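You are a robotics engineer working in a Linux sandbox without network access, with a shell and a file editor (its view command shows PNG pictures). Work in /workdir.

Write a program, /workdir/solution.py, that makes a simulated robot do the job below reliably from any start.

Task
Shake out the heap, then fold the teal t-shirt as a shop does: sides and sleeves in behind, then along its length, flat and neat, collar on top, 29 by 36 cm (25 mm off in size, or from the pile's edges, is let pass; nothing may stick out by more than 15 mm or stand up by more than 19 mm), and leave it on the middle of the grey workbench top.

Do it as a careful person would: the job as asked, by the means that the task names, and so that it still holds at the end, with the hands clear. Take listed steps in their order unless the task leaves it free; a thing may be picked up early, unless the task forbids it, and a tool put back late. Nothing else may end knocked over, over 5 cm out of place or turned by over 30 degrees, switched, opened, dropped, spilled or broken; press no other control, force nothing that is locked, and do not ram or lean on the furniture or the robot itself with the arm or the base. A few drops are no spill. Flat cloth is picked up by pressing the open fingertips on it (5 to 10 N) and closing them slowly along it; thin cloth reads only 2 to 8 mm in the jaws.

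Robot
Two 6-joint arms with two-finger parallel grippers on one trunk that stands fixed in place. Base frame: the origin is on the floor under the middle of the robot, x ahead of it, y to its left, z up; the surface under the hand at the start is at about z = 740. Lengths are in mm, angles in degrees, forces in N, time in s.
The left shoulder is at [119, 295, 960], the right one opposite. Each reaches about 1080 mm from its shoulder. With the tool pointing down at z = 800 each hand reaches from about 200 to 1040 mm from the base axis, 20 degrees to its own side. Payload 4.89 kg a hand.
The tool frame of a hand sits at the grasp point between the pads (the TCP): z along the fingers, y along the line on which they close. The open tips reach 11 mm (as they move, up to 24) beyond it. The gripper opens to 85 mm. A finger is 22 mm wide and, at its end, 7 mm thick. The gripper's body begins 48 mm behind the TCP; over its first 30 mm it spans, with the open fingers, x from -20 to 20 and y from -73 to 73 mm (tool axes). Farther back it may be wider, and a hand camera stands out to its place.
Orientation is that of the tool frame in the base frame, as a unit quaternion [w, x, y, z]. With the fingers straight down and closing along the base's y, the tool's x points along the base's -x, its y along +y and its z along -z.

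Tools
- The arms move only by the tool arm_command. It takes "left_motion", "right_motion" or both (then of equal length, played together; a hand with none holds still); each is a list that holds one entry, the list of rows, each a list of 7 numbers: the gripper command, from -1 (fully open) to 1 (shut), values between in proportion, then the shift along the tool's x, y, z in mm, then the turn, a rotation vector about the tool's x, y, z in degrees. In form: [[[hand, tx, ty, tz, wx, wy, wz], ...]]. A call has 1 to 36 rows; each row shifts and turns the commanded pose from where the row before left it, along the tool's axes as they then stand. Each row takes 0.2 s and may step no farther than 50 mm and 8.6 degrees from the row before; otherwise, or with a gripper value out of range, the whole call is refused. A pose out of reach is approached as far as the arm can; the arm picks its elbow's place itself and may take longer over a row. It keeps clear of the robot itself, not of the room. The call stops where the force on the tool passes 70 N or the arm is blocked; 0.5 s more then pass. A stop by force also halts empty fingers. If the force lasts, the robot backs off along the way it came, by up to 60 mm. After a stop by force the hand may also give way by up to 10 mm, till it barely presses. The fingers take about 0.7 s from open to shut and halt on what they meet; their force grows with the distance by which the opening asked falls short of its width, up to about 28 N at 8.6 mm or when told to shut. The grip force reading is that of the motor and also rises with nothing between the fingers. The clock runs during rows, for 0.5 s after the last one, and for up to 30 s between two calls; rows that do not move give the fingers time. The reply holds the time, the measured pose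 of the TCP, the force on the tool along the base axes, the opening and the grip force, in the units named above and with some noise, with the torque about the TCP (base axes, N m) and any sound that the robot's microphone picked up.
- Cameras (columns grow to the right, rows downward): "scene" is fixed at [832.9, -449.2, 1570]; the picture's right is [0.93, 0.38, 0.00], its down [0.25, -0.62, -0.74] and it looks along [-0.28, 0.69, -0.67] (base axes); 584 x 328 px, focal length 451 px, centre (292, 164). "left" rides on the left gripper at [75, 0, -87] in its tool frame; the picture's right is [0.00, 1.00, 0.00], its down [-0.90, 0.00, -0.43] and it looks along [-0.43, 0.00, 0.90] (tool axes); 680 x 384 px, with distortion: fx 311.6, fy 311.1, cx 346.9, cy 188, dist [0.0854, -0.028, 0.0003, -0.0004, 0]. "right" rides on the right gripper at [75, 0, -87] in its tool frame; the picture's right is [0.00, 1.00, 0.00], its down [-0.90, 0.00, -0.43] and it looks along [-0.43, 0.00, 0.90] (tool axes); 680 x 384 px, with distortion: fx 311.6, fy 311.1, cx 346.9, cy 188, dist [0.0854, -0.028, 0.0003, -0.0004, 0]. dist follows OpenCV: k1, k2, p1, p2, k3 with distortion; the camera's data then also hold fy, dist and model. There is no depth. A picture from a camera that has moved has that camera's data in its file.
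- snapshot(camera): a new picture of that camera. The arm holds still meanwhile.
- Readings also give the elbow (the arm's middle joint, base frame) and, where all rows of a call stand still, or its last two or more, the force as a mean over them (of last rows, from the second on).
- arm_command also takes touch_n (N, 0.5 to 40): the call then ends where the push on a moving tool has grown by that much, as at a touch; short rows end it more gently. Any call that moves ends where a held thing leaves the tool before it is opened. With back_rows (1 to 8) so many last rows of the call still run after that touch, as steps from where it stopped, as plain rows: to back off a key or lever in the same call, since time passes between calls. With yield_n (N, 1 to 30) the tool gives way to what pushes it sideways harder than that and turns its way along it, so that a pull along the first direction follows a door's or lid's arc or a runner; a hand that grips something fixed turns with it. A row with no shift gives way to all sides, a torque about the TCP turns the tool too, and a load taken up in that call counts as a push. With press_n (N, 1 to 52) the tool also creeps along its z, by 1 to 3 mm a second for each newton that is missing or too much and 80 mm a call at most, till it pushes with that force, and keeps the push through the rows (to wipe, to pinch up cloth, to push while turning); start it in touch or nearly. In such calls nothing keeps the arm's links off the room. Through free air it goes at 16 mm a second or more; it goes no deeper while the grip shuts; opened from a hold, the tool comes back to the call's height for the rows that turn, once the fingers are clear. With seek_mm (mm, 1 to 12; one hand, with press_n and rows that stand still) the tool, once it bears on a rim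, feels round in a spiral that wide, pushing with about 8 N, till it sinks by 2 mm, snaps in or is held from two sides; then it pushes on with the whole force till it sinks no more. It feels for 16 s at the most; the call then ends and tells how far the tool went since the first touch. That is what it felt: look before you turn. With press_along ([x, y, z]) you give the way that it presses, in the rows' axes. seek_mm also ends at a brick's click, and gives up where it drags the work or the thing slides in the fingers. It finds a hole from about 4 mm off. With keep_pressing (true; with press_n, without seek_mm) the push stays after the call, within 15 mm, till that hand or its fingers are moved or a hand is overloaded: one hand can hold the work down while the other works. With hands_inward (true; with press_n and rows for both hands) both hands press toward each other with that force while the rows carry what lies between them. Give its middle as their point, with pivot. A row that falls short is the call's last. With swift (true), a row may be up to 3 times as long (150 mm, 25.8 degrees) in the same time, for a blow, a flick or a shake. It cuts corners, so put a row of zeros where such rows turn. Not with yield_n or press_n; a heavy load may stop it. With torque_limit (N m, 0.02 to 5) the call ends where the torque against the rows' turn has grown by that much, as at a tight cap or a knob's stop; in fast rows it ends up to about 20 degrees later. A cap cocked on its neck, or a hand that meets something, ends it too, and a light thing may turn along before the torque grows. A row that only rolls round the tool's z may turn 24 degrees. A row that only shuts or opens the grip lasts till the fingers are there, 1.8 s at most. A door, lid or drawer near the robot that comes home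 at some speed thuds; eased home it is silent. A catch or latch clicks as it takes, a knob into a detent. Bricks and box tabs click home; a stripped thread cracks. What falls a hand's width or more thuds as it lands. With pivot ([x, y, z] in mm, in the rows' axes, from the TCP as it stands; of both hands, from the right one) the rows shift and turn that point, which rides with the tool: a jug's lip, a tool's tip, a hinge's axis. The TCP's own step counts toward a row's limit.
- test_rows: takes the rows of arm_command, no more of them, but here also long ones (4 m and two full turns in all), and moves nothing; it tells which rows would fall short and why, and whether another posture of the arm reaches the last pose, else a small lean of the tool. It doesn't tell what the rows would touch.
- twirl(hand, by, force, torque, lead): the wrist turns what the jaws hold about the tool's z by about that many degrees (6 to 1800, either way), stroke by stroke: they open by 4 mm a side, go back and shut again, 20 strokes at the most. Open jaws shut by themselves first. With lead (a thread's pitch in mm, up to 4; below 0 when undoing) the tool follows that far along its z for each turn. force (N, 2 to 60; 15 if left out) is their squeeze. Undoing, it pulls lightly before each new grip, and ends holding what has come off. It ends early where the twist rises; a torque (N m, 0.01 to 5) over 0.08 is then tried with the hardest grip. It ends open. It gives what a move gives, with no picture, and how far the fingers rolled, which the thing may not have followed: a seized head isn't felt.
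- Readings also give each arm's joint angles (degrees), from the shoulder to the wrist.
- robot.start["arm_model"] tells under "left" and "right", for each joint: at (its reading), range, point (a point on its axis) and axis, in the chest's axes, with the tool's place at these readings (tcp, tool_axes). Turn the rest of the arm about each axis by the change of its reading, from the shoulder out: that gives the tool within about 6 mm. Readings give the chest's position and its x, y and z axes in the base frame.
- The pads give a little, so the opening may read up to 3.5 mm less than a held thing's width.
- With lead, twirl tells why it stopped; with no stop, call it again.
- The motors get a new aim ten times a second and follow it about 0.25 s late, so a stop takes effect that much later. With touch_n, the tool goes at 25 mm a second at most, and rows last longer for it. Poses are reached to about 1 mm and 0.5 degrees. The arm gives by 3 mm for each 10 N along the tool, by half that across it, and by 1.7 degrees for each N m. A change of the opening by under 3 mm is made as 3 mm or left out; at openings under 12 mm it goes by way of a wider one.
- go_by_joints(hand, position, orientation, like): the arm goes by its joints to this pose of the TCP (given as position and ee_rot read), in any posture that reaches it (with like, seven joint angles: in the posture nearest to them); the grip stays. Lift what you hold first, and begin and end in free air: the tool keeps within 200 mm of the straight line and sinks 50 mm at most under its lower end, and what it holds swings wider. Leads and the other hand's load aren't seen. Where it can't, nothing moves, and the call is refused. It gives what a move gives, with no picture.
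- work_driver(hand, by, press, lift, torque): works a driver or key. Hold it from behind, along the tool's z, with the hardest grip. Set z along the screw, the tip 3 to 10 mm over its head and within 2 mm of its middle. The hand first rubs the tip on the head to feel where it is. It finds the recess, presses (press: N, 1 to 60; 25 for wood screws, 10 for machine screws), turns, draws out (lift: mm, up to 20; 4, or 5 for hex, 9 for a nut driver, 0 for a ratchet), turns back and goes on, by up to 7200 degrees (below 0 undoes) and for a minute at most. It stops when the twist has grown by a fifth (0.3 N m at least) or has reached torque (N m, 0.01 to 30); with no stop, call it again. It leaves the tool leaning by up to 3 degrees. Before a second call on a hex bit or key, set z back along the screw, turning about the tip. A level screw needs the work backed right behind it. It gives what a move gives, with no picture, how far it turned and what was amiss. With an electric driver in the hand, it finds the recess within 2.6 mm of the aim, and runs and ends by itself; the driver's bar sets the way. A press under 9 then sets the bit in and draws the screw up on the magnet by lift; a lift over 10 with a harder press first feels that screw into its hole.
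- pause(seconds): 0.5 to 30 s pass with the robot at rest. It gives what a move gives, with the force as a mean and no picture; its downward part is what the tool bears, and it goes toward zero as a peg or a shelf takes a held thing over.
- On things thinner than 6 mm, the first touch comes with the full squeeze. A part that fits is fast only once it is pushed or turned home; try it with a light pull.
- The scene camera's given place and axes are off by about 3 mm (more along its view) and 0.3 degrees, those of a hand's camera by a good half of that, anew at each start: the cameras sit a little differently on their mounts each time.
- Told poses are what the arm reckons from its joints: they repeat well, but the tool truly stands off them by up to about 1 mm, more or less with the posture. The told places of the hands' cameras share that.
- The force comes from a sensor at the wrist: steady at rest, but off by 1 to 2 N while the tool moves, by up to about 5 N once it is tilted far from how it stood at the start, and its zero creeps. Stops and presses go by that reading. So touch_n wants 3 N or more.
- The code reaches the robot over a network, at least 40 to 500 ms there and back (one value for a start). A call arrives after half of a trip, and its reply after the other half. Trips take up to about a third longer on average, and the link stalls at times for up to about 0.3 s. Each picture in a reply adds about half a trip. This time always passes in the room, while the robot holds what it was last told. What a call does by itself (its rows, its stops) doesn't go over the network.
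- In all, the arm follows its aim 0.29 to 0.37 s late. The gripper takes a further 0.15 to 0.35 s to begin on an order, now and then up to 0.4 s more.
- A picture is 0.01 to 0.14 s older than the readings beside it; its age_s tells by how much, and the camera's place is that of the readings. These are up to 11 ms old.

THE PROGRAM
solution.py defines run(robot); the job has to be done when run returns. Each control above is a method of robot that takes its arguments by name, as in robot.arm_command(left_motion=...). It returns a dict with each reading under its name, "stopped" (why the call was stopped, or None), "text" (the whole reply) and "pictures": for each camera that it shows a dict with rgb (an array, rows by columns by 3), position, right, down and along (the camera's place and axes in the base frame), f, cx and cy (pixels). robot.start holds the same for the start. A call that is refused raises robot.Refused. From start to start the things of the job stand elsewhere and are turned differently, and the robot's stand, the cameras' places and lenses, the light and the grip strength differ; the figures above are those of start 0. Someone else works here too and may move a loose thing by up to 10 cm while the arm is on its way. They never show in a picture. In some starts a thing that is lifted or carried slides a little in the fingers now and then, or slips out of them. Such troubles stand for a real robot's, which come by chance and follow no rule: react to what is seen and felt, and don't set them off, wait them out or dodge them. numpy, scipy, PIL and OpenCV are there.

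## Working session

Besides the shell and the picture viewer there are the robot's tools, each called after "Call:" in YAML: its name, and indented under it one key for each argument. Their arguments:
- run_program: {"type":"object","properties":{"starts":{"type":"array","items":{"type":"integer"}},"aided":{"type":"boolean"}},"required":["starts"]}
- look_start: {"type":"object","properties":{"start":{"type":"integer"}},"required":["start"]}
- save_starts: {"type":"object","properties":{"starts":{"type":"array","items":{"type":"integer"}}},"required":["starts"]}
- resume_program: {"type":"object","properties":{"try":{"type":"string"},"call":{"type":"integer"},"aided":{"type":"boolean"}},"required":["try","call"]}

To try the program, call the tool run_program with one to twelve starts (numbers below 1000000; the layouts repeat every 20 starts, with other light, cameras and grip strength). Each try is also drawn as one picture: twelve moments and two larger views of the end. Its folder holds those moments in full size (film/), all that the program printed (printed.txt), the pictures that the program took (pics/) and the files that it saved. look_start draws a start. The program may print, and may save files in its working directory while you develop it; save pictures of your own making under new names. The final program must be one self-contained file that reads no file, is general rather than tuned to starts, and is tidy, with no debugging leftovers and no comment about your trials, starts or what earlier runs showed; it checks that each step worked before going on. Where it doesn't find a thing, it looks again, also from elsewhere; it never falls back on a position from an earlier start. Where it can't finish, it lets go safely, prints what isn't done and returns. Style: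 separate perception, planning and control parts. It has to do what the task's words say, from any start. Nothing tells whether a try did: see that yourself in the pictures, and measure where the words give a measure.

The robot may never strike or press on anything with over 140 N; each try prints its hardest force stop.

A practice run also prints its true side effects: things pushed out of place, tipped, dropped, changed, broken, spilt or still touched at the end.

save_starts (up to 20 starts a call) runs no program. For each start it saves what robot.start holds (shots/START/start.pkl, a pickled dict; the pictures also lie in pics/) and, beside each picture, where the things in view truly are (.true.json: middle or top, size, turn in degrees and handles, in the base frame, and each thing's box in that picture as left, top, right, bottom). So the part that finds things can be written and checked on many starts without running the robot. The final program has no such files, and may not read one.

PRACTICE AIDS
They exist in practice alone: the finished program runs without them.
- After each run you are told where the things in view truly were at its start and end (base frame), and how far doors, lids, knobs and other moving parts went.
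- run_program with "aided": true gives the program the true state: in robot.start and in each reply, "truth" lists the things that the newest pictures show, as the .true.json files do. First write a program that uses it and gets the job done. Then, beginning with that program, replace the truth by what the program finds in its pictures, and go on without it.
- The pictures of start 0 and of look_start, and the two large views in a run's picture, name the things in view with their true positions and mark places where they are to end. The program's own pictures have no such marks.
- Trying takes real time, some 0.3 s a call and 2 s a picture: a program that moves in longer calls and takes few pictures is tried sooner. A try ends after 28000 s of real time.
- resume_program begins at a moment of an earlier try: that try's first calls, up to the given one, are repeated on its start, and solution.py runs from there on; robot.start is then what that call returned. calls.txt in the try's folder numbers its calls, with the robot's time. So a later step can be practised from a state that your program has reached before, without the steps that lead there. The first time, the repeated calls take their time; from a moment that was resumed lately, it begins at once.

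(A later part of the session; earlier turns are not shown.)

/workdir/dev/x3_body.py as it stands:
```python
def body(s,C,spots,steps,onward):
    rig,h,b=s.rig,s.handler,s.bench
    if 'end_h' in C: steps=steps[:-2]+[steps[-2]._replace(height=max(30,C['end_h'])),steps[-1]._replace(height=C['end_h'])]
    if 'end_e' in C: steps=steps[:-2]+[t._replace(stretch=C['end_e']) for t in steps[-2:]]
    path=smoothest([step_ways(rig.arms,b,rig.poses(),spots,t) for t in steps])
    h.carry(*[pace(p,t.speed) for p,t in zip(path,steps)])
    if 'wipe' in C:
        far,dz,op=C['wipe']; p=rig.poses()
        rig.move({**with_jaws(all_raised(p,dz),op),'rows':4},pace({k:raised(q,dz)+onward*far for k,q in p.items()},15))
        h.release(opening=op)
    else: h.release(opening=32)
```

```bash
cd /workdir/dev; cat parts/n_handler.py parts/p_job.py
```

```text
# =============================================================================
# Control: taking, carrying and laying the cloth
# =============================================================================

def pace(poses, speed):
    return {**poses, "speed": speed}


class Handler:
    """The moves that the hands make with the shirt. Each raises Mishap where it goes wrong."""

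    def __init__(self, rig, bench):
        self.rig, self.arms, self.bench = rig, rig.arms, bench

    def check_held(self, hands):
        for hand in hands:
            if not self.rig.holds(hand):
                raise Mishap(f"the {hand} hand holds no cloth")

    def check_arrived(self, goal, within):
        for hand, pose in goal.items():
            if norm(self.rig.pose(hand)[:3] - pose[:3]) > within:
                raise Mishap(f"the {hand} hand fell short")

    def carry(self, *legs, hands=HANDS):
        stopped = self.rig.move(*legs)
        self.check_held(hands)
        if stopped:
            raise Mishap(stopped)

    def yaws(self):
        return {hand: float(np.clip(pose[5], -70, 100)) for hand, pose in self.rig.poses().items()}

    def abreast(self, ys, yaws):
        """A function that gives the poses of both hands at these ys, for an x, a height over the top and a lean."""
        return lambda x, height, lean=0: air_poses(
            self.arms, {hand: vec(x, y, self.bench.top + height) for hand, y in ys.items()}, yaws, lean)

    def pinch(self, spots, style, aside=()):
        """Press the open fingertips on these spots and close them along the cloth."""
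        rig, poses = self.rig, pinch_poses(self.arms, self.bench, spots, style)
        if poses is None:
            raise Mishap("the spots to pinch are out of reach")
        rig.move(*rig.travel({**all_raised(poses, 70), **dict(aside)}, style.opening), pace(all_raised(poses, 16), 60),
                 all_raised(poses, 4))
        self.check_arrived(poses, 20)
        for _ in range(3):
            if all(rig.force(hand)[2] > 2.5 for hand in spots):
                break
            rig.move({**all_raised(rig.poses(spots), -0.5), "rows": 2}, press_n=7)
        poses, rise = rig.poses(spots), tip_depth(SHUT) - tip_depth(style.opening)
        stopped = rig.move({**all_raised(poses, -0.4), "rows": 2},
                           {**with_jaws(all_raised(poses, rise), SHUT), "rows": 4}, press_n=7)
        if stopped:
            raise Mishap(stopped)
        if any(rig.width(hand) > 10 for hand in spots):
            rig.move({**rig.poses(spots), "rows": 4})
        for _ in range(4):      # fingers that have halted on soft cloth grip it fully when eased and shut again
            weak = all_raised(rig.poses([hand for hand in spots if rig.holds(hand) and rig.grip(hand) < style.grip]), 0.7)
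            if weak:
                eased = {hand: np.append(pose, max(8, rig.width(hand) + 3.5)) for hand, pose in weak.items()}
                rig.move(weak, eased, with_jaws(weak, SHUT))
        self.check_held(spots)

    def release(self, hands=HANDS, opening=35):
        poses = self.rig.poses(hands)
        clear = {hand: air_pose(self.arms[hand], pose[:3] + vec(0, 0, 50) - 70 * tool_axes(pose)[:, 2], pose[5], pose[3:5])
                 for hand, pose in poses.items()}
        self.rig.move({**with_jaws(all_raised(poses, 3), opening), "rows": 4}, {**all_raised(poses, 40), "rows": 2},
                      {**{hand: pose for hand, pose in clear.items() if pose is not None}, "rows": 2})

    def set_down(self):
        """Put whatever the hands still hold back on the free part of the top, and let go."""
        rig, bench = self.rig, self.bench
        held = [hand for hand in HANDS if rig.holds(hand)]
        if any(rig.pose(hand)[2] > bench.top + 300 or not bench.is_free(rig.pose(hand)) for hand in held):
            poses = rig.poses()
            up = air_poses(self.arms, {hand: vec(*pose[:2], max(pose[2], bench.top + 420)) for hand, pose in poses.items()},
                           {hand: pose[5] for hand, pose in poses.items()})
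            middle = bench.free_from() + 300 + {("left",): -200, ("right",): 250}.get(tuple(held), 0)
            at = self.abreast({"left": middle + 250, "right": middle - 250}, self.yaws())
            rig.move(pace(up, 90))
            rig.move(*[pace(stop, 140) for stop in route(self.arms, up, at(480, 780, 25))],
                     pace(at(bench.near + 430, 710, 25), 100),
                     *[pace({hand: at(x, height)[hand] for hand in held}, 100)
                       for x, height in ((bench.near + 400, 510), (bench.near + 130, 60))])
        self.release()

    def hang_and_trail(self):
        """Shake what the left hand holds, then draw it out over the top; returns its length."""
        rig, bench = self.rig, self.bench
        x, y, here = max(bench.near + 170, 550), bench.free_from() + 190, rig.pose("left")
        yaw = float(np.clip(here[5], -90, 90))

        def left(point, lean, spin=yaw):
            return air_poses(self.arms, {"left": point}, {"left": spin}, lean)

        def eye(place, target):
            return {"right": camera_pose(self.arms["right"], vec(x, y, bench.top) + place, vec(x, y, bench.top) + target, 90)}

        top = left(vec(x, y, bench.top + 900), 40)
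        halfway = left(vec((x + here[0]) / 2, (y + here[1]) / 2, bench.top + 410), 10, (yaw + here[5]) / 2)
        self.carry(pace({"left": raised(here, 50)}, 60), pace(halfway, 120),
                   pace({**top, **eye(vec(-80, -450, 440), vec(0, 0, 260))}, 130),
                   *[pace(all_raised(top, drop), 140) for drop in (-220, 0, -220, 0)], {**top, "rows": 2}, hands=["left"])
        height, lowest = rig.pose("left")[2] - bench.top, lowest_height(rig.view("right"), top["left"][:2])
        length = 480.0 if lowest is None else float(np.clip(height + bench.top - lowest, 450, 900))
        end = left(vec(x, y + min(520, length), bench.top + max(100, length - 420)), 10)
        self.carry(pace(left(vec(x, y, bench.top + min(length, height)), 20), 100),
                   pace({**end, **eye(vec(-60, -120, 400), vec(0, 20, 0))}, 80), hands=["left"])
        return length

    def trailing_tip(self):
        mask = PlanView([self.rig.view("right")], self.bench.top + 6).cloth() & self.bench.area()
        if mask.sum() * CELL ** 2 < 3000:
            raise Mishap("the trailing end does not show")
        return tip_spot(mask, vec(0, -1))

    def shake_out(self, spots, twice):
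        """Hang the shirt from this spot, if twice then again from its lowest tip, and spread it between the hands."""
        for again in (False, True)[:1 + twice]:
            if again:
                self.release(["left"])
                spots = {"left": self.trailing_tip()}
            aside = vec(450, min(self.bench.free_from() - 250, spots["left"].point[1] - 450), self.bench.top + 410)
            self.pinch(spots, AT_TIP, air_poses(self.arms, {"right": aside}, {"right": 120}))
            length = self.hang_and_trail()
        self.pinch({"right": self.trailing_tip()}, AT_TIP)
        self.spread(length - 90)

    def stretch(self, x, height, middle, gap, yaws):
        """Lift with both hands, bring them abreast and part them till the cloth is taut; returns their distance."""
        rig, poses = self.rig, self.rig.poses()
        goal = self.abreast({"left": middle + gap / 2, "right": middle - gap / 2}, yaws)(x, height, 20)
        up, between = all_raised(poses, 70), poses["left"][:2] - poses["right"][:2]
        legs, swing = [pace(up, 60)], wrap(bearing(between) - 90)
        if abs(swing) > 40:
            half = {hand: (up[hand] + goal[hand]) / 2 for hand in HANDS}
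            centre = (half["left"][:3] + half["right"][:3]) / 2
            spoke = vec(*heading(90 + swing / 2), 0) * (norm(between) + gap) / 4
            legs.append(pace(air_poses(self.arms, {"left": centre + spoke, "right": centre - spoke},
                                       {hand: half[hand][5] for hand in HANDS}, 10), 120))
        self.carry(*legs, pace(goal, 120))
        self.check_arrived(goal, 40)
        for _ in range(3):
            apart = {hand: pose[:3] + vec(0, 80 * self.arms[hand].side, 0) for hand, pose in rig.poses().items()}
            if (rig.move(pace(air_poses(self.arms, apart, yaws, 20), 5), touch_n=4.5)
                    or min(abs(rig.force(hand)[1]) for hand in HANDS) > 2.5):
                break
        self.check_held(HANDS)
        return rig.pose("left")[1] - rig.pose("right")[1]

    def lay_near(self, at, depth, end):
        """Shake the hanging shirt, swing it out and draw it down towards the robot, till the hands are at this x."""
        high, low = at(480, depth + 250, 30), at(480, depth + 100, 30)
        out = min(at(end + depth + 20, depth + 30, 20)["right"][0], end + depth + 20)
        self.carry(*[pace(poses, 140) for poses in (high, low, high, low, high)], high,
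                   pace(at(out, depth + 170, 30), 145), pace(at(out, depth + 20, 20), 145),
                   pace(at(0.55 * out + 0.45 * end, 0.48 * depth), 145), pace(at(end + 30, 60), 90), pace(at(end, 36), 30))
        self.release()

    def lay_away(self, at, depth, end):
        """Shake the hanging shirt and draw it over the near edge onto the top, till the hands are at this x."""
        near = self.bench.near
        start = max(255, min(end - depth - 70, near - 30), near - 90)
        high, low = at(max(start, 400), depth + 190, 10), at(max(start, 400), depth + 50, 10)
        height = min(depth + 25, end - start - 20)
        self.carry(*[pace(poses, 140) for poses in (high, low, high, low)], pace(at(start, depth + 60), 50),
                   pace(at(start, height), 80), pace(at((start + end) / 2, (height + 50) / 2), 100),
                   pace(at(end - 40, 60), 100), pace(at(end, 36), 25))
        self.release()

    def spread(self, gap):
        """Stretch the shirt between the hands, which hold it at least this far apart, and lay it out."""
        bench, yaws = self.bench, self.yaws()
        middle = (bench.free_from() + bench.left) / 2
        gap = self.stretch(480, 680, min(middle, 330), gap, yaws) - 10
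        right = min(middle - gap / 2, bench.free_from() + 100)
        self.lay_near(self.abreast({"left": right + gap, "right": right}, yaws), 540, max(bench.near + 60, 360))

    def spread_by_tips(self, spots):
        self.pinch(spots, AT_TIP)
        self.spread(norm(spots["left"].point - spots["right"].point) - 40)

    def relay(self, layout, hold):
        """Lift the shirt by one side and lay it afresh, face up. If it lay so already, that side ends in behind."""
        bench = self.bench
        (beyond, depth), away = overhangs(layout, hold), hold.near_side != layout.face_up
        end, right = first_fold_place(bench, not away, beyond)
        if not hold.on_line:
            right = bench.free_from() + max(beyond, 45) + 15
        gap = norm(hold.spots["left"].point - hold.spots["right"].point)
        self.pinch(hold.spots, AT_EDGE)
        yaws = self.yaws()
        gap = self.stretch(460, depth + 100, right + gap / 2 + 15, gap - (0 if hold.on_line else 40), yaws)
        at = self.abreast({"left": right + gap - (18 if hold.on_line else 10), "right": right}, yaws)
        if away and depth < 580:
            self.lay_away(at, depth, min(end + depth - FOLD_U - CUFF_TIP[0], 870))
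        else:
            self.lay_near(at, min(depth, 560), end if hold.on_line else max(bench.near + 60, 360))

    def fold(self, spots, steps):
        """Take the two held spots through these steps, and let go."""
        path = smoothest([step_ways(self.arms, self.bench, self.rig.poses(), spots, step) for step in steps])
        if path is None:
            raise Mishap("the fold is out of reach")
        self.carry(*[pace(poses, step.speed) for poses, step in zip(path, steps)])
        self.release(opening=32)

    def tuck_side(self, spots, inwards):
        self.pinch(spots, AT_EDGE)
        self.fold(spots, tuck_steps(inwards))

    def halve(self, spots, steps):
        self.pinch(spots, THROUGH_ALL)
        if min(self.rig.width(hand) for hand in HANDS) < 4.6:
            raise Mishap("the sides folded in are not fast in the fingers")
        self.fold(spots, steps)


# =============================================================================
# The job: look, choose the next step, do it, look again
# =============================================================================

BENCH_TOP = 740.0
ROUNDS, ROUNDS_FOR_ONE_GO = 30, 9
HEAP, OPENED, STRIP, PILE = range(4)


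class Job:
    """Keeps the stage that the shirt should have reached; each look has to bear that out."""

    def __init__(self, robot):
        self.rig = Rig(robot)
        self.bench = self.handler = None
        self.stage, self.collar_way, self.pile_place = HEAP, 90.0, None
        self.failed, self.poor_lays = [], 0

    def look_from(self, eyes, aims):
        """Pictures from all cameras, those on the hands above these places and aimed in turn this far ahead of them."""
        rig, views = self.rig, []
        for ahead in aims:
            rig.move(*rig.travel({hand: camera_pose(rig.arms[hand], vec(x, y, BENCH_TOP + 660), vec(x + ahead, y, BENCH_TOP), 180)
                                  for hand, (x, y) in eyes.items()}))
            views += [rig.view(hand) for hand in HANDS]
        return views + [rig.view("scene")]

    def survey(self):
        """Find the bench, what stands on it and the shirt; None if the bench's edges do not show."""
        rig = self.rig
        balls = robot_balls(rig.arms, rig.readings)
        centre = np.mean([pose[:2] for pose in rig.poses().values()], axis=0) + vec(150, 0)
        views = []
        for camera, picture in rig.readings["pictures"].items():
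            rig.gains[camera] = View(picture, balls).grey_gains(centre, BENCH_TOP)
            views.append(View(picture, balls, rig.gains[camera]))
        for dx, dy, apart in ((0, 0, 240), (-120, 60, 330), (90, -60, 200), (-40, -150, 300)):
            cloth = GRID[PlanView(views, BENCH_TOP + 40).cloth()]
            centre = cloth.mean(0) if len(cloth) * CELL ** 2 > 10000 else centre
            views = self.look_from({hand: centre + vec(dx - 110, dy + 10 + rig.arms[hand].side * apart) for hand in HANDS}, [130])
            self.bench = find_bench(PlanView(views, BENCH_TOP), centre)
            if self.bench:
                self.bench.things = find_things(views, self.bench)
                self.handler = Handler(rig, self.bench)
                return Layout(PlanView(views, BENCH_TOP + 10), self.bench)
        return None

    def look(self):
        """How the shirt lies now, looking from other places too if it does not show."""
        bench = self.bench
        for dx, dy in ((0, 0), (-130, -170), (80, 120)):
            middle = vec(bench.near + 230, (bench.free_from() + bench.left) / 2)
            if self.stage == PILE:
                middle = self.pile_place - vec(60, -25)
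            views = self.look_from({"left": middle + vec(dx, dy + 180), "right": middle + vec(dx, dy - 230)}, (-130, 110))
            layout = Layout(PlanView(views, bench.top + {STRIP: 10, PILE: 14}.get(self.stage, 5)), bench)
            bench.note_things(find_things(views, bench))
            if layout.found:
                break
        return layout

    def attempt(self, name, spots, stage, move):
        print(name)
        self.failed.append(spots)
        move()
        self.stage, self.failed = stage, []

    def shake_out(self, layout, collar_way=None):
        """From a shoulder where the collar's way is known; else from any tip, and again from the lowest one."""
        arms = self.rig.arms
        ways = [] if collar_way is None else [collar_way + 50, collar_way - 50]
        shoulder = choose_tip(layout, arms, sorted(ways, key=lambda way: heading(way)[0]), self.failed)
        spots = shoulder or choose_tip(layout, arms, ways_round(layout), self.failed)
        if spots is None:
            self.failed = []
            raise Mishap("no tip of the shirt is within reach")
        self.stage, self.poor_lays = HEAP, 0
        self.attempt("Shaking the shirt out", spots, OPENED, lambda: self.handler.shake_out(spots, not shoulder))

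    def lay_out(self, layout):
        """The next step on the way from an opened shirt to a face-up strip that lies along the bench."""
        arms, handler = self.rig.arms, self.handler
        self.poor_lays += layout.share < 0.68
        if self.poor_lays > 3:
            return self.shake_out(layout)
        side = layout.known and abs(wrap(layout.whole.angle - 90, 180)) < 25 and folded_side(layout)
        second = side and second_side_spots(layout, side)
        if second and worth_trying(second, self.failed) and pinch_poses(arms, self.bench, second, AT_EDGE):
            self.collar_way = layout.whole.angle
            return self.attempt("Folding the second side in behind", second, STRIP,
                                lambda: handler.tuck_side(second, side * layout.whole.axes[0]))
        hold = layout.known and choose_side_hold(layout, arms, self.failed)
        if hold:
            return self.attempt("Folding the first side in behind" if hold.on_line else "Laying the shirt out by one side",
                                hold.spots, OPENED, lambda: handler.relay(layout, hold))
        tips = 0.3 < layout.share < 0.68 and choose_tips(layout, arms, self.failed)
        if tips:
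            return self.attempt("Spreading the shirt by two tips", tips, OPENED, lambda: handler.spread_by_tips(tips))
        return self.shake_out(layout, layout.whole.angle if layout.known else None)

    def fold_length(self, layout):
        """Fold the strip along its length; begin anew if it is no longer a strip that the hands can take."""
        arms, strip = self.rig.arms, Oblong(layout.mask, self.collar_way)
        if abs(strip.width - STRIP_WIDTH) < 40 and abs(strip.length - LENGTH) < 45 and layout.print_area > 2500:
            spots = middle_spots(strip)
            plan = worth_trying(spots, self.failed) and plan_halving(arms, self.bench, spots, -strip.place.up)
            if plan:
                steps, self.pile_place = plan
                self.attempt("Folding along the length", spots, PILE, lambda: self.handler.halve(spots, steps))
                self.collar_way += steps[-1].swing
                return None
        return self.shake_out(layout, self.collar_way)

    def run(self):
        """Returns what is left undone, or None."""
        layout = self.survey()
        if layout is None:
            return "the edges of the bench top were not found"
        for rounds_left in range(ROUNDS, -1, -1):
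            if not layout.found:
                return "the shirt was not found on the bench top"
            if self.stage == PILE:
                faults = " and ".join(pile_faults(Oblong(layout.mask, self.collar_way), layout))
                if not faults or rounds_left < ROUNDS_FOR_ONE_GO:
                    return f"the shirt is folded, but not right in {faults}" if faults else None
                print("The pile is not right in", faults)
            if not rounds_left:
                break
            try:
                if self.stage == OPENED:
                    self.lay_out(layout)
                elif self.stage == STRIP:
                    self.fold_length(layout)
                else:
                    self.shake_out(layout, self.collar_way if self.stage == PILE else None)
            except Mishap as trouble:
                print("That did not work:", trouble)
                self.handler.set_down()
            layout = self.look()
        return "the shirt is not folded"


def run(robot):
    undone = Job(robot).run()
    print("Not done: " + undone if undone else "The shirt lies folded on the bench top.")
```

```bash
cd /workdir/dev; cat x3.py; cat parts/l_plan.py
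```

```text
def next_case():
    lines=open('/workdir/dev/queue.txt').read().strip().split('\n')
    open('/workdir/dev/queue.txt','w').write('\n'.join(lines[1:])+'\n')
    return eval('dict(%s)'%lines[0])
def saved_views(run,first,arms,gains):
    import glob; out=[]
    for f in sorted(glob.glob('/workdir/runs/%s/s[0-9]*.pkl'%run)):
        if first<=int(os.path.basename(f)[1:4])<first+6:
            d=pickle.load(open(f,'rb')); out.append(View(d['pic'],robot_balls(arms,d['state']),gains[d['cam']]))
    return out
def restore(s,run):
    *e,things,s.rig.gains=pickle.load(open('/workdir/runs/%s/bench.pkl'%run,'rb')); s.bench=Bench(*e); s.bench.things=things; s.handler=Handler(s.rig,s.bench)
def run(robot):
    C=next_case(); globals().update({k:v for k,v in C.items() if k.isupper() and len(k)>1}); log(C)
    base,first,angle=C.get('base',('029_start40',86,90))
    s=Dev(Logged(robot)); restore(s,base); rig,h,b=s.rig,s.handler,s.bench; s.collar_way=angle
    strip=Oblong(Layout(PlanView(saved_views(base,first,rig.arms,rig.gains),750),b).mask,angle)
    spots=middle_spots(strip); steps,s.pile_place=plan_halving(rig.arms,b,spots,-strip.place.up); s.collar_way+=steps[-1].swing
    if rig.width('left')>20: h.pinch(spots,THROUGH_ALL)
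    rig.jaws={k:SHUT for k in HANDS}
    onward=vec(*unit(steps[-1].shift-steps[-2].shift),0,0,0,0)
    exec(open('/workdir/dev/x3_body.py').read(),globals()); body(s,C,spots,steps,onward)
    s.stage=PILE; l=s.look(); f=pile_faults(s.shape,l)
    print(C,s.line,f); open('/workdir/dev/results.txt','a').write('%s %s %s %s\n'%(os.getcwd().split('/')[-1],C,s.line,f))
    s.inspect()


# =============================================================================
# Planning: where to take hold of the shirt
# =============================================================================

PILE_WIDTH, PILE_LENGTH = 290.0, 360.0
STRIP_WIDTH = 282.0                     # the strip spreads a little under the fold along its length
FOLD_BULGE = 17.0                       # a fold's edge comes to lie this far outside the line that was pinched
FOLD_U = STRIP_WIDTH / 2 - FOLD_BULGE
OUTER_U = 168.0                         # a side folded on this line leaves half of the print in view
TOP_HALF, HANG_HEIGHT, LAY_STROKE = 344.0, 350.0, 375.0
GRIP_U, TOE_IN = 92.0, 18.0             # how the hands hold the strip's middle, so that its sides stay in

SWINGS = (0, 90)

Spot = namedtuple("Spot", "point closing")
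Hold = namedtuple("Hold", "spots near_side on_line")
Step = namedtuple("Step", "shift swing height stretch toe speed")   # of two held spots, from where they were taken
Style = namedtuple("Style", "opening yaw skew grip")    # of a pinch: its best yaw, the most skew, the least grip
AT_TIP, AT_EDGE = Style(NARROW_PINCH, 70, 90, 16), Style(NARROW_PINCH, 70, 45, 16)
THROUGH_ALL = Style(WIDE_PINCH, 0, 60, 10)


def tip_spot(mask, direction):
    point, inwards = tip_towards(mask, unit(direction))
    return Spot(point, inwards + 90)


def end_spot(layout, place, u, v, way, within=22.0):
    """A spot just inside the shirt's top edge (way 1) or hem (way -1), if the edge is where it should be."""
    off = layout.edge_along(place.at(u, v), way * place.up, within)
    return None if off is None else Spot(place.at(u, v + way * (off - 20)), place.angle + 90)


def top_spots(layout, side, to_fold):
    """Spots at the collar end of one side, as (cost, spot, on the fold line)."""
    place, matched, spots = layout.top, layout.matched, []
    sure = matched["shoulder", side] + matched["neck", side] + 0.5 * matched["cuff", side]
    costs = (0.0, 1.5, 1.5) if to_fold else (1.5, 0.0, 2.0)
    for cost, u in zip(costs, (FOLD_U, OUTER_U, NECK_SIDE[0] + 5)):
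        spot = end_spot(layout, place, side * u, shoulder_height(u), 1)
        if spot and sure > 0.6:
            spots.append((cost + max(0.0, 2 - sure), spot, u == FOLD_U))
    tip = tip_spot(layout.mask, side * layout.whole.axes[0] + 0.8 * layout.whole.up)
    u, v = layout.whole.own(tip.point)
    if v > 400 and side * u > 60:
        spots.append((5 - matched["cuff", side], tip, False))
    return spots


def hem_spots(layout, side, to_fold):
    """Spots at the hem of one side, as (cost, spot, on the fold line)."""
    place, matched, spots = layout.bottom, layout.matched, []
    spot = end_spot(layout, place, side * (FOLD_U if to_fold else OUTER_U), 0, -1)
    if spot and matched["hem", side] > 0.6 and matched["side", side] > 0.5:
        spots.append((2 - matched["hem", side] - matched["side", side], spot, to_fold))
    tip = tip_spot(layout.mask, 0.7 * side * layout.whole.axes[0] - layout.whole.up)
    u, v = layout.whole.own(tip.point)
    if v < 220 and side * u > 0:
        spots.append((1.2 + norm(vec(side * u, v) - HEM_CORNER) / 150, tip, False))
    return spots


def pinch_poses(arms, bench, spots, style):
    """The best poses for pinching these spots at once; None if the hands cannot get there."""
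    for count in (1, 45):
        choices = []
        for hand, spot in spots.items():
            found = pinch_choices(arms[hand], vec(*spot.point, bench.top), spot.closing, style)
            choices.append([(cost, pose, [arm_balls(arms[hand], raised(pose, height)) for height in (0, 70)])
                            for cost, pose in islice(found, count)])
            if not choices[-1]:
                return None
        for pair in sorted(product(*choices), key=lambda pair: sum(choice[0] for choice in pair)):
            if len(pair) < 2 or all(gap_between(*balls) > 18 for balls in zip(pair[0][2], pair[1][2])):
                return {hand: choice[1] for hand, choice in zip(spots, pair)}
    return None


def worth_trying(spots, failed):
    """Whether these spots have failed fewer than two times."""
    return sum(all(norm(spot.point - old[hand].point) < 25 for hand, spot in spots.items())
               for old in failed if old.keys() == spots.keys()) < 2


def first_fold_place(bench, near_side, beyond):
    """Where the right hand lays down the first fold, if that is the strip's near side or its far one and the shirt
    reaches this far beyond the hand."""
    return vec(max(bench.near + 75, 475) if near_side else max(bench.near + 275, 600) + FOLD_U,
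               max(bench.free_from() + beyond + 14, 10))


def choose_side_hold(layout, arms, failed):
    """The best hold along a side, one hand at the shoulder and one at the hem; None if none is in reach. The far side
    is not folded first where that would leave the strip's middle too far away for the right hand."""
    middle = first_fold_place(layout.bench, False, 20) + vec(-FOLD_U - GRIP_U, LENGTH - TOP_HALF - 20)
    roomy = arms["right"].reaches(tip_pose((*middle, layout.bench.top + 70), (20, 0), 0, WIDE_PINCH))
    options = []
    for side, hands in product((1, -1), (HANDS, HANDS[::-1])):
        near_side = (side < 0) == (hands == HANDS)
        to_fold = layout.face_up and (near_side or roomy)
        detour = 0.0 if near_side or roomy else 1.0
        for (top_cost, top, top_on), (hem_cost, hem, hem_on) in product(top_spots(layout, side, to_fold),
                                                                        hem_spots(layout, side, to_fold)):
            spots = dict(sorted(zip(hands, (top, hem))))
            swing = abs(wrap(bearing(spots["left"].point - spots["right"].point) - 90))
            poses = swing < 115 and worth_trying(spots, failed) and pinch_poses(arms, layout.bench, spots, AT_EDGE)
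            if poses:
                lean = max(norm(pose[3:5]) for pose in poses.values())
                options.append((top_cost + hem_cost + detour + lean / 40 + swing / 120,
                                Hold(spots, near_side, top_on and hem_on)))
    return min(options, key=lambda option: option[0])[1] if options else None


def overhangs(layout, hold):
    """How far the shirt will reach beyond the right hand, and down from the line between the hands."""
    right, left = (layout.whole.own(hold.spots[hand].point) for hand in ("right", "left"))
    along, points = unit(right - left), WHOLE.points - right
    return min(110.0, float(np.max(points @ along))), float(np.abs(points @ left_of(along)).max())


def choose_tips(layout, arms, failed):
    """Two neighbouring tips of a half-spread shirt for the two hands; None if it has none within reach."""
    hull = to_base(cv2.convexHull(cv2.findNonZero(layout.mask.astype(np.uint8)))[:, 0])
    gaps = spatial.distance.cdist(hull, hull)
    ends = hull[list(np.unravel_index(np.argmax(gaps), gaps.shape))]
    aside = (hull - ends[0]) @ left_of(unit(ends[1] - ends[0]))
    if np.abs(aside).max() < 170:
        return None
    third = tip_spot(layout.mask, left_of(unit(ends[1] - ends[0])) * np.sign(aside[np.argmax(np.abs(aside))]))
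    for end, other in sorted((ends, ends[::-1]), key=lambda pair: pair[0][1]):
        tip = tip_spot(layout.mask, end - other)
        for spots in ({"left": third, "right": tip}, {"left": tip, "right": third}):
            if (norm(tip.point - third.point) > 280 and worth_trying(spots, failed)
                    and pinch_poses(arms, layout.bench, spots, AT_TIP)):
                return spots
    return None


def choose_tip(layout, arms, ways, failed):
    """The cloth's tip for the left hand towards the first of these bearings that has one within reach."""
    for way in ways:
        spots = {"left": tip_spot(layout.mask & layout.bench.area(12), heading(way))}
        if worth_trying(spots, failed) and pinch_poses(arms, layout.bench, spots, AT_TIP):
            return spots
    return None


def ways_round(layout):
    """Bearings all round the cloth, beginning with the one in which it sticks out farthest."""
    cloth = GRID[layout.mask]
    middle = cloth.mean(0)
    first = bearing(cloth[np.argmax(np.linalg.norm(cloth - middle, axis=1))] - middle)
    return [first + 137 * step for step in range(12)]


def folded_side(layout):
    """The side (1 or -1) that is folded in on its line while the other lies flat and the print shows; else None."""
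    for side in (1, -1):
        edge = layout.side_edge(side, STRIP_WIDTH / 2)
        if (layout.known and layout.print_area > 2500 and layout.side_is_flat(-side) and len(edge) > 11
                and np.abs(np.polyval(np.polyfit(*edge.T, 1), [0, 640]) - STRIP_WIDTH / 2).max() < 26):
            return side
    return None


def second_side_spots(layout, side):
    """Spots at shoulder and hem that lie one strip's width from the folded side; None if an edge is astray."""
    line = np.polyfit(*layout.side_edge(side, STRIP_WIDTH / 2).T, 1)
    spots = []
    for place, way, v in ((layout.top, 1, shoulder_height(FOLD_U)), (layout.bottom, -1, 0.0)):
        u = place.own(layout.whole.at(side * (np.polyval(line, v) - STRIP_WIDTH + FOLD_BULGE), v))[0]
        spots.append(end_spot(layout, place, u, shoulder_height(u) if way > 0 else 0, way))
    return None if None in spots else dict(zip(HANDS, sorted(spots, key=lambda spot: -spot.point[1])))


def middle_spots(strip):
    """Spots to both sides of the strip's middle on the line of its fold, the left hand's on the far side."""
    v = strip.top - TOP_HALF
    middle = (strip.side_at(1, v) + strip.side_at(-1, v)) / 2
    points = sorted((strip.place.at(middle + side * GRIP_U, v) for side in (-1, 1)), key=lambda point: -point[0])
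    return {hand: Spot(point, strip.place.angle) for hand, point in zip(HANDS, points)}


def tuck_steps(inwards):
    """Lift the fold line till side and sleeve hang, and lay it back so that they go in behind."""
    table = [(8, 30, 0, 40), (40, 90, 8, 45), (130, 190, 20, 45), (215, 240, 20, 45),
             (200, 215, 20, 30), (110, 110, 20, 45), (25, 40, 16, 45), (-5, 14, 12, 20)]
    return [Step(inwards * shift, 0, height, stretch, 0, speed) for shift, height, stretch, speed in table]


def halving_steps(shift, swing, way):
    """Lift the strip by its middle till both halves hang, carry it by this shift, turn it by this swing and lay it
    down towards the side on which the hem half hangs (this way, before the turn), so that the collar half is on top."""
    high, end, slide, onward = HANG_HEIGHT, LAY_STROKE, way * (shift @ way), heading(bearing(way) + swing)
    table = [(slide * share, 0, height, speed)
             for share, height, speed in ((0, 35, 35), (0.25, 110, 45), (0.75, 0.75 * high, 45), (1, high, 35))]
    table += [((slide + shift) / 2, swing / 2, high + 12, 30), (shift, swing, high, 30)]
    table += [(shift + onward * stroke, swing, height, speed) for stroke, height, speed in
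              ((50, high - 25, 30), (200, 170, 45), (end - 50, 60, 45), (end - 15, 30, 35), (end, 24, 20))]
    hanging = np.clip([row[2] / 100 - 0.3 for row in table], 0, 1)
    return [Step(*row[:3], -4 * share, TOE_IN * share, row[3]) for row, share in zip(table, hanging)]


def step_ways(arms, bench, start, spots, step):
    """The ways in which the hands that took these spots at these poses can make this step."""
    middle, across = (spots["left"].point + spots["right"].point) / 2, spots["left"].point - spots["right"].point
    spoke = heading(bearing(across) + step.swing) * (norm(across) + step.stretch) / 2
    points = {hand: vec(*(middle + step.shift + spoke * arms[hand].side), bench.top + step.height) for hand in HANDS}
    swung = {hand: vec(*pose[:3], *heading(bearing(pose[3:5]) + step.swing) * norm(pose[3:5]), pose[5] + step.swing)
             for hand, pose in start.items()}
    return holding_poses(arms, swung, points, step.toe, 40 + step.height / 3)


def plan_halving(arms, bench, spots, way):
    """The steps that fold the strip along its length and the pile's place, which is clear of other things and as near
    the middle of the top as an easy reach allows; None if there is no such place."""
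    start, held = pinch_poses(arms, bench, spots, THROUGH_ALL), (spots["left"].point + spots["right"].point) / 2
    options, best = [], (np.inf, None)
    for swing, dx, dy in product(SWINGS, range(-30, -200, -32), (60, 0, -60)) if start else ():
        onward, place = heading(bearing(way) + swing), bench.middle + vec(dx, dy)
        peak = place - onward * PILE_LENGTH / 2
        corners = np.array([peak + onward * along + left_of(onward) * across
                            for along in (-15, LAY_STROKE + 30) for across in (-165, 165)])
        place[1] += max(0.0, bench.free_from() + 10 - corners[:, 1].min())
        if corners[:, 0].min() > bench.near + 20:
            options.append(((norm(place - bench.middle) / 20) ** 2, place, place - onward * PILE_LENGTH / 2 - held, swing))
    for cost, place, shift, swing in sorted(options, key=lambda option: option[0]):
        steps = halving_steps(shift, swing, way)
        for weight, step in ((2, steps[-1]), (1, steps[5]), (1, steps[3])):
            ways = step_ways(arms, bench, start, spots, step) if cost < best[0] else []
            cost += weight * ways[0][0] if ways else np.inf
        if cost < best[0]:
            best = (cost, (steps, place))
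    return best[1]


def pile_faults(pile, layout):
    """What is wrong with the folded shirt, in words."""
    u, v = pile.place.own(layout.creases).T
    checks = {"its flatness": np.sum(np.hypot(u, v - pile.top) > 105) * CELL ** 2 < 220,
              "its width": pile.width > PILE_WIDTH - 24 and pile.span < PILE_WIDTH + 25,
              "its length": abs(pile.length - PILE_LENGTH) < 22,
              "its edges": pile.sticks_out < 20,
              "its top side": layout.print_area > 2500,
              "its place": np.abs(pile.middle - layout.bench.middle).max() < 220}
    return [name for name, good in checks.items() if not good]
```

Call:
resume_program:
  try: "029_start40"
  call: 94
  aided: true

```text
start 40: the program ran to its end; ended at 227 s after 14 calls; force stops 0; side effects: none; picture: runs/030_start40/film.png
truly, at the start (base frame, mm): teal t-shirt middle [592.0, 276.0, 786.0], its own corners (two of the hem, then the upper outer ends) [[494.0, 319.0, 742.0], [525.0, 300.0, 741.0], [495.0, 237.0, 770.0], [496.0, 250.0, 744.0]], the middle of its top edge [650.0, 255.0, 819.0], 12% lying open; washing basket middle [801.0, -118.0, 775.0], turned -173.0 degrees
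truly, at the end (base frame, mm): middle of the grey workbench top top [605.0, 260.0, 740.0], turned -90.0 degrees; teal t-shirt middle [684.0, 232.0, 753.0], its own corners (two of the hem, then the upper outer ends) [[520.0, 175.0, 744.0], [510.0, 310.0, 742.0], [623.0, 252.0, 745.0], [601.0, 238.0, 756.0]], the middle of its top edge [515.0, 227.0, 744.0], 27% lying open; washing basket middle [801.0, -118.0, 775.0], turned -173.0 degrees
{'wipe': (40, 0, 36)} stage 3 widths [272, 272, 282, 288, 288] span 292 len 347 out 7 angle 183 mid [672. 234.] | true sides [275. 309. 249. 316.] top 782 hem from top [[-52.0, -19.0], [83.0, -15.0]] z [744. 742. 745. 756.] []
```

```bash
cd /workdir/dev; cat pile2.py | head -40; python pile2.py /tmp/p.png 029_start40 030_start40 2>&1 | tail -3
```

```text
"""pile2.py out runs... : the last look (plan view, best hand picture) and the two side views"""
from load import *
cols=[]
for run in sys.argv[2:]:
    run,g=(run+':-1').split(':')[:2]; G=groups('/workdir/runs/'+run); looks=[x for x in G if len(x)>=3]
    vs=[load(f) for f in looks[int(g)]]; c=GRID[PlanView(vs,758).cloth()].mean(0); n=int(os.environ.get('PX',460)); R=int(os.environ.get('R',240))
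    ax=np.linspace(R,-R,n); Gd=np.stack(np.meshgrid(c[0]+ax,c[1]+ax,indexing='ij'),-1); P=np.dstack([Gd,np.full((n,n),760)])
    best=max(vs[:-1],key=lambda v:cv2.remap(v.free.astype(np.float32),v.project(P),None,cv2.INTER_LINEAR)[n//6:-n//6,n//6:-n//6].mean()-norm(v.eye[:2]-c)/20000)
    ims=[cv2.remap(best.rgb,best.project(P),None,cv2.INTER_CUBIC)]
    if len(G[-1])==2 and g=='-1':
        for f in G[-1]:
            v=load(f); p=v.project(np.array([*c,760.])).astype(int); r=200
            ims.append(cv2.resize(np.pad(v.rgb,((r,r),(r,r),(0,0)))[p[1]+r-110:p[1]+r+110,p[0]:p[0]+2*r],(n,n*11//20),interpolation=cv2.INTER_CUBIC))
    else: ims+=[np.zeros((n*11//20,n,3),np.float32)+1]*2
    im=np.vstack([np.clip(i[...,::-1]/np.median(ims[0])*150-30,0,255).astype(np.uint8) for i in ims]); cv2.putText(im,run,(4,14),0,0.5,(0,255,255),1); cols.append(im)
k=int(os.environ.get('COLS',4)); cols+=[cols[0]*0]*(-len(cols)%k if len(cols)>k else 0)
cv2.imwrite(sys.argv[1],np.vstack([np.hstack(cols[i:i+k]) for i in range(0,len(cols),k)]))
```

View /tmp/p.png

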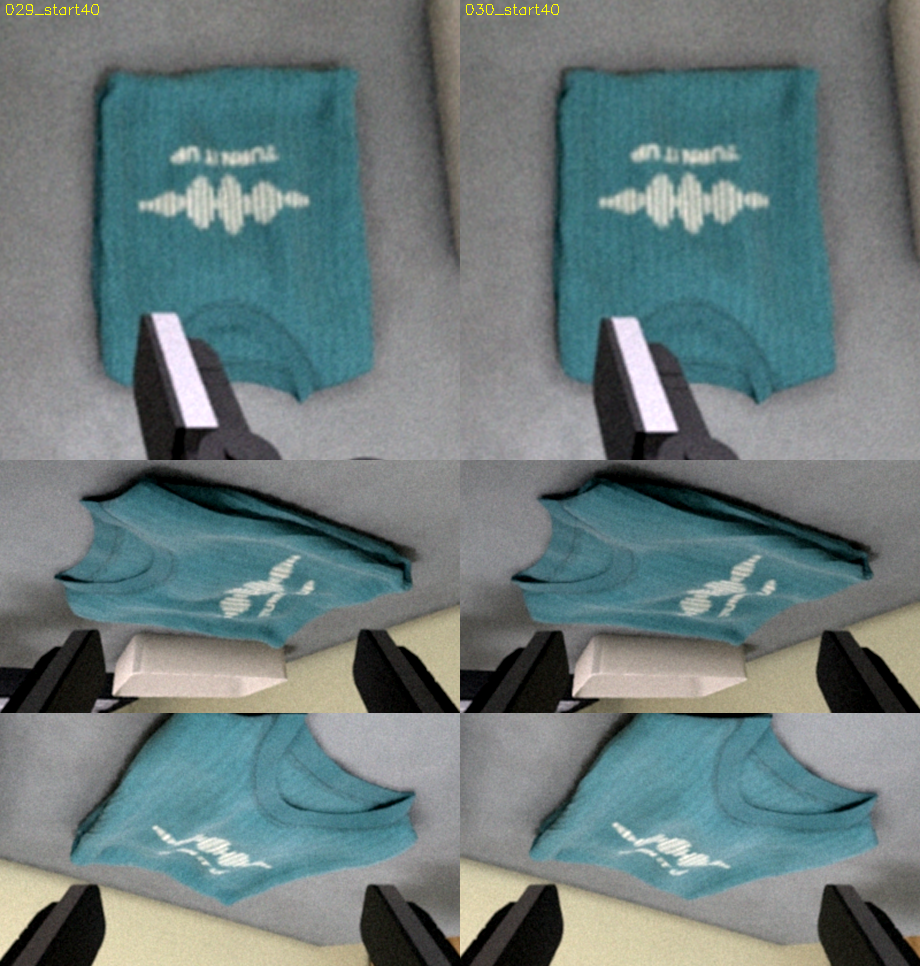

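```bash
cd /workdir/dev; echo "wipe=(45,-8,36)" > queue.txt; cat side.py | head -30
```

```text
from load import *
ims=[];lab=[]
for run in sys.argv[2:]:
    G=groups('/workdir/runs/'+run)
    for f in G[-1]:
        v=load(f); c=np.array(v.shirt['centre'],float); c[2]=765; d=unit(c-v.eye); r=unit(np.cross(d,(0,0,1))); up=np.cross(r,d)
        a,b=np.meshgrid(np.linspace(-250,250,900),np.linspace(90,-150,432)); P=c+a[...,None]*r+b[...,None]*up
        im=cv2.remap(v.rgb,v.project(P),None,cv2.INTER_CUBIC); ims.append(np.clip(im[...,::-1]/np.median(im)*130-20,0,255).astype(np.uint8)); lab.append('%s %s top %d'%(run,v.name,v.shirt['top_z']))
mont(ims,2,sys.argv[1],1.0,lab)
```

Call:
resume_program:
  try: "029_start40"
  call: 94
  aided: true

```text
start 40: the program ran to its end; ended at 229 s after 14 calls; force stops 0; side effects: none; picture: runs/031_start40/film.png
truly, at the start (base frame, mm): teal t-shirt middle [592.0, 276.0, 786.0], its own corners (two of the hem, then the upper outer ends) [[494.0, 319.0, 742.0], [525.0, 300.0, 741.0], [495.0, 237.0, 770.0], [496.0, 250.0, 744.0]], the middle of its top edge [650.0, 255.0, 819.0], 12% lying open; washing basket middle [801.0, -118.0, 775.0], turned -173.0 degrees
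truly, at the end (base frame, mm): middle of the grey workbench top top [605.0, 260.0, 740.0], turned -90.0 degrees; teal t-shirt middle [697.0, 235.0, 753.0], its own corners (two of the hem, then the upper outer ends) [[528.0, 179.0, 744.0], [522.0, 315.0, 742.0], [635.0, 255.0, 745.0], [618.0, 247.0, 752.0]], the middle of its top edge [533.0, 241.0, 745.0], 27% lying open; washing basket middle [801.0, -118.0, 775.0], turned -173.0 degrees
{'wipe': (45, -8, 36)} stage 3 widths [272, 276, 280, 286, 284] span 288 len 342 out 5 angle 180 mid [688. 238.] | true sides [296. 258. 329. 260.] top 785 hem from top [[-59.0, -11.0], [77.0, -5.0]] z [744. 742. 745. 752.] []
```

```bash
cd /workdir/dev; python side.py /tmp/p.png 029_start40 030_start40 031_start40
```

```text
(no output)
```

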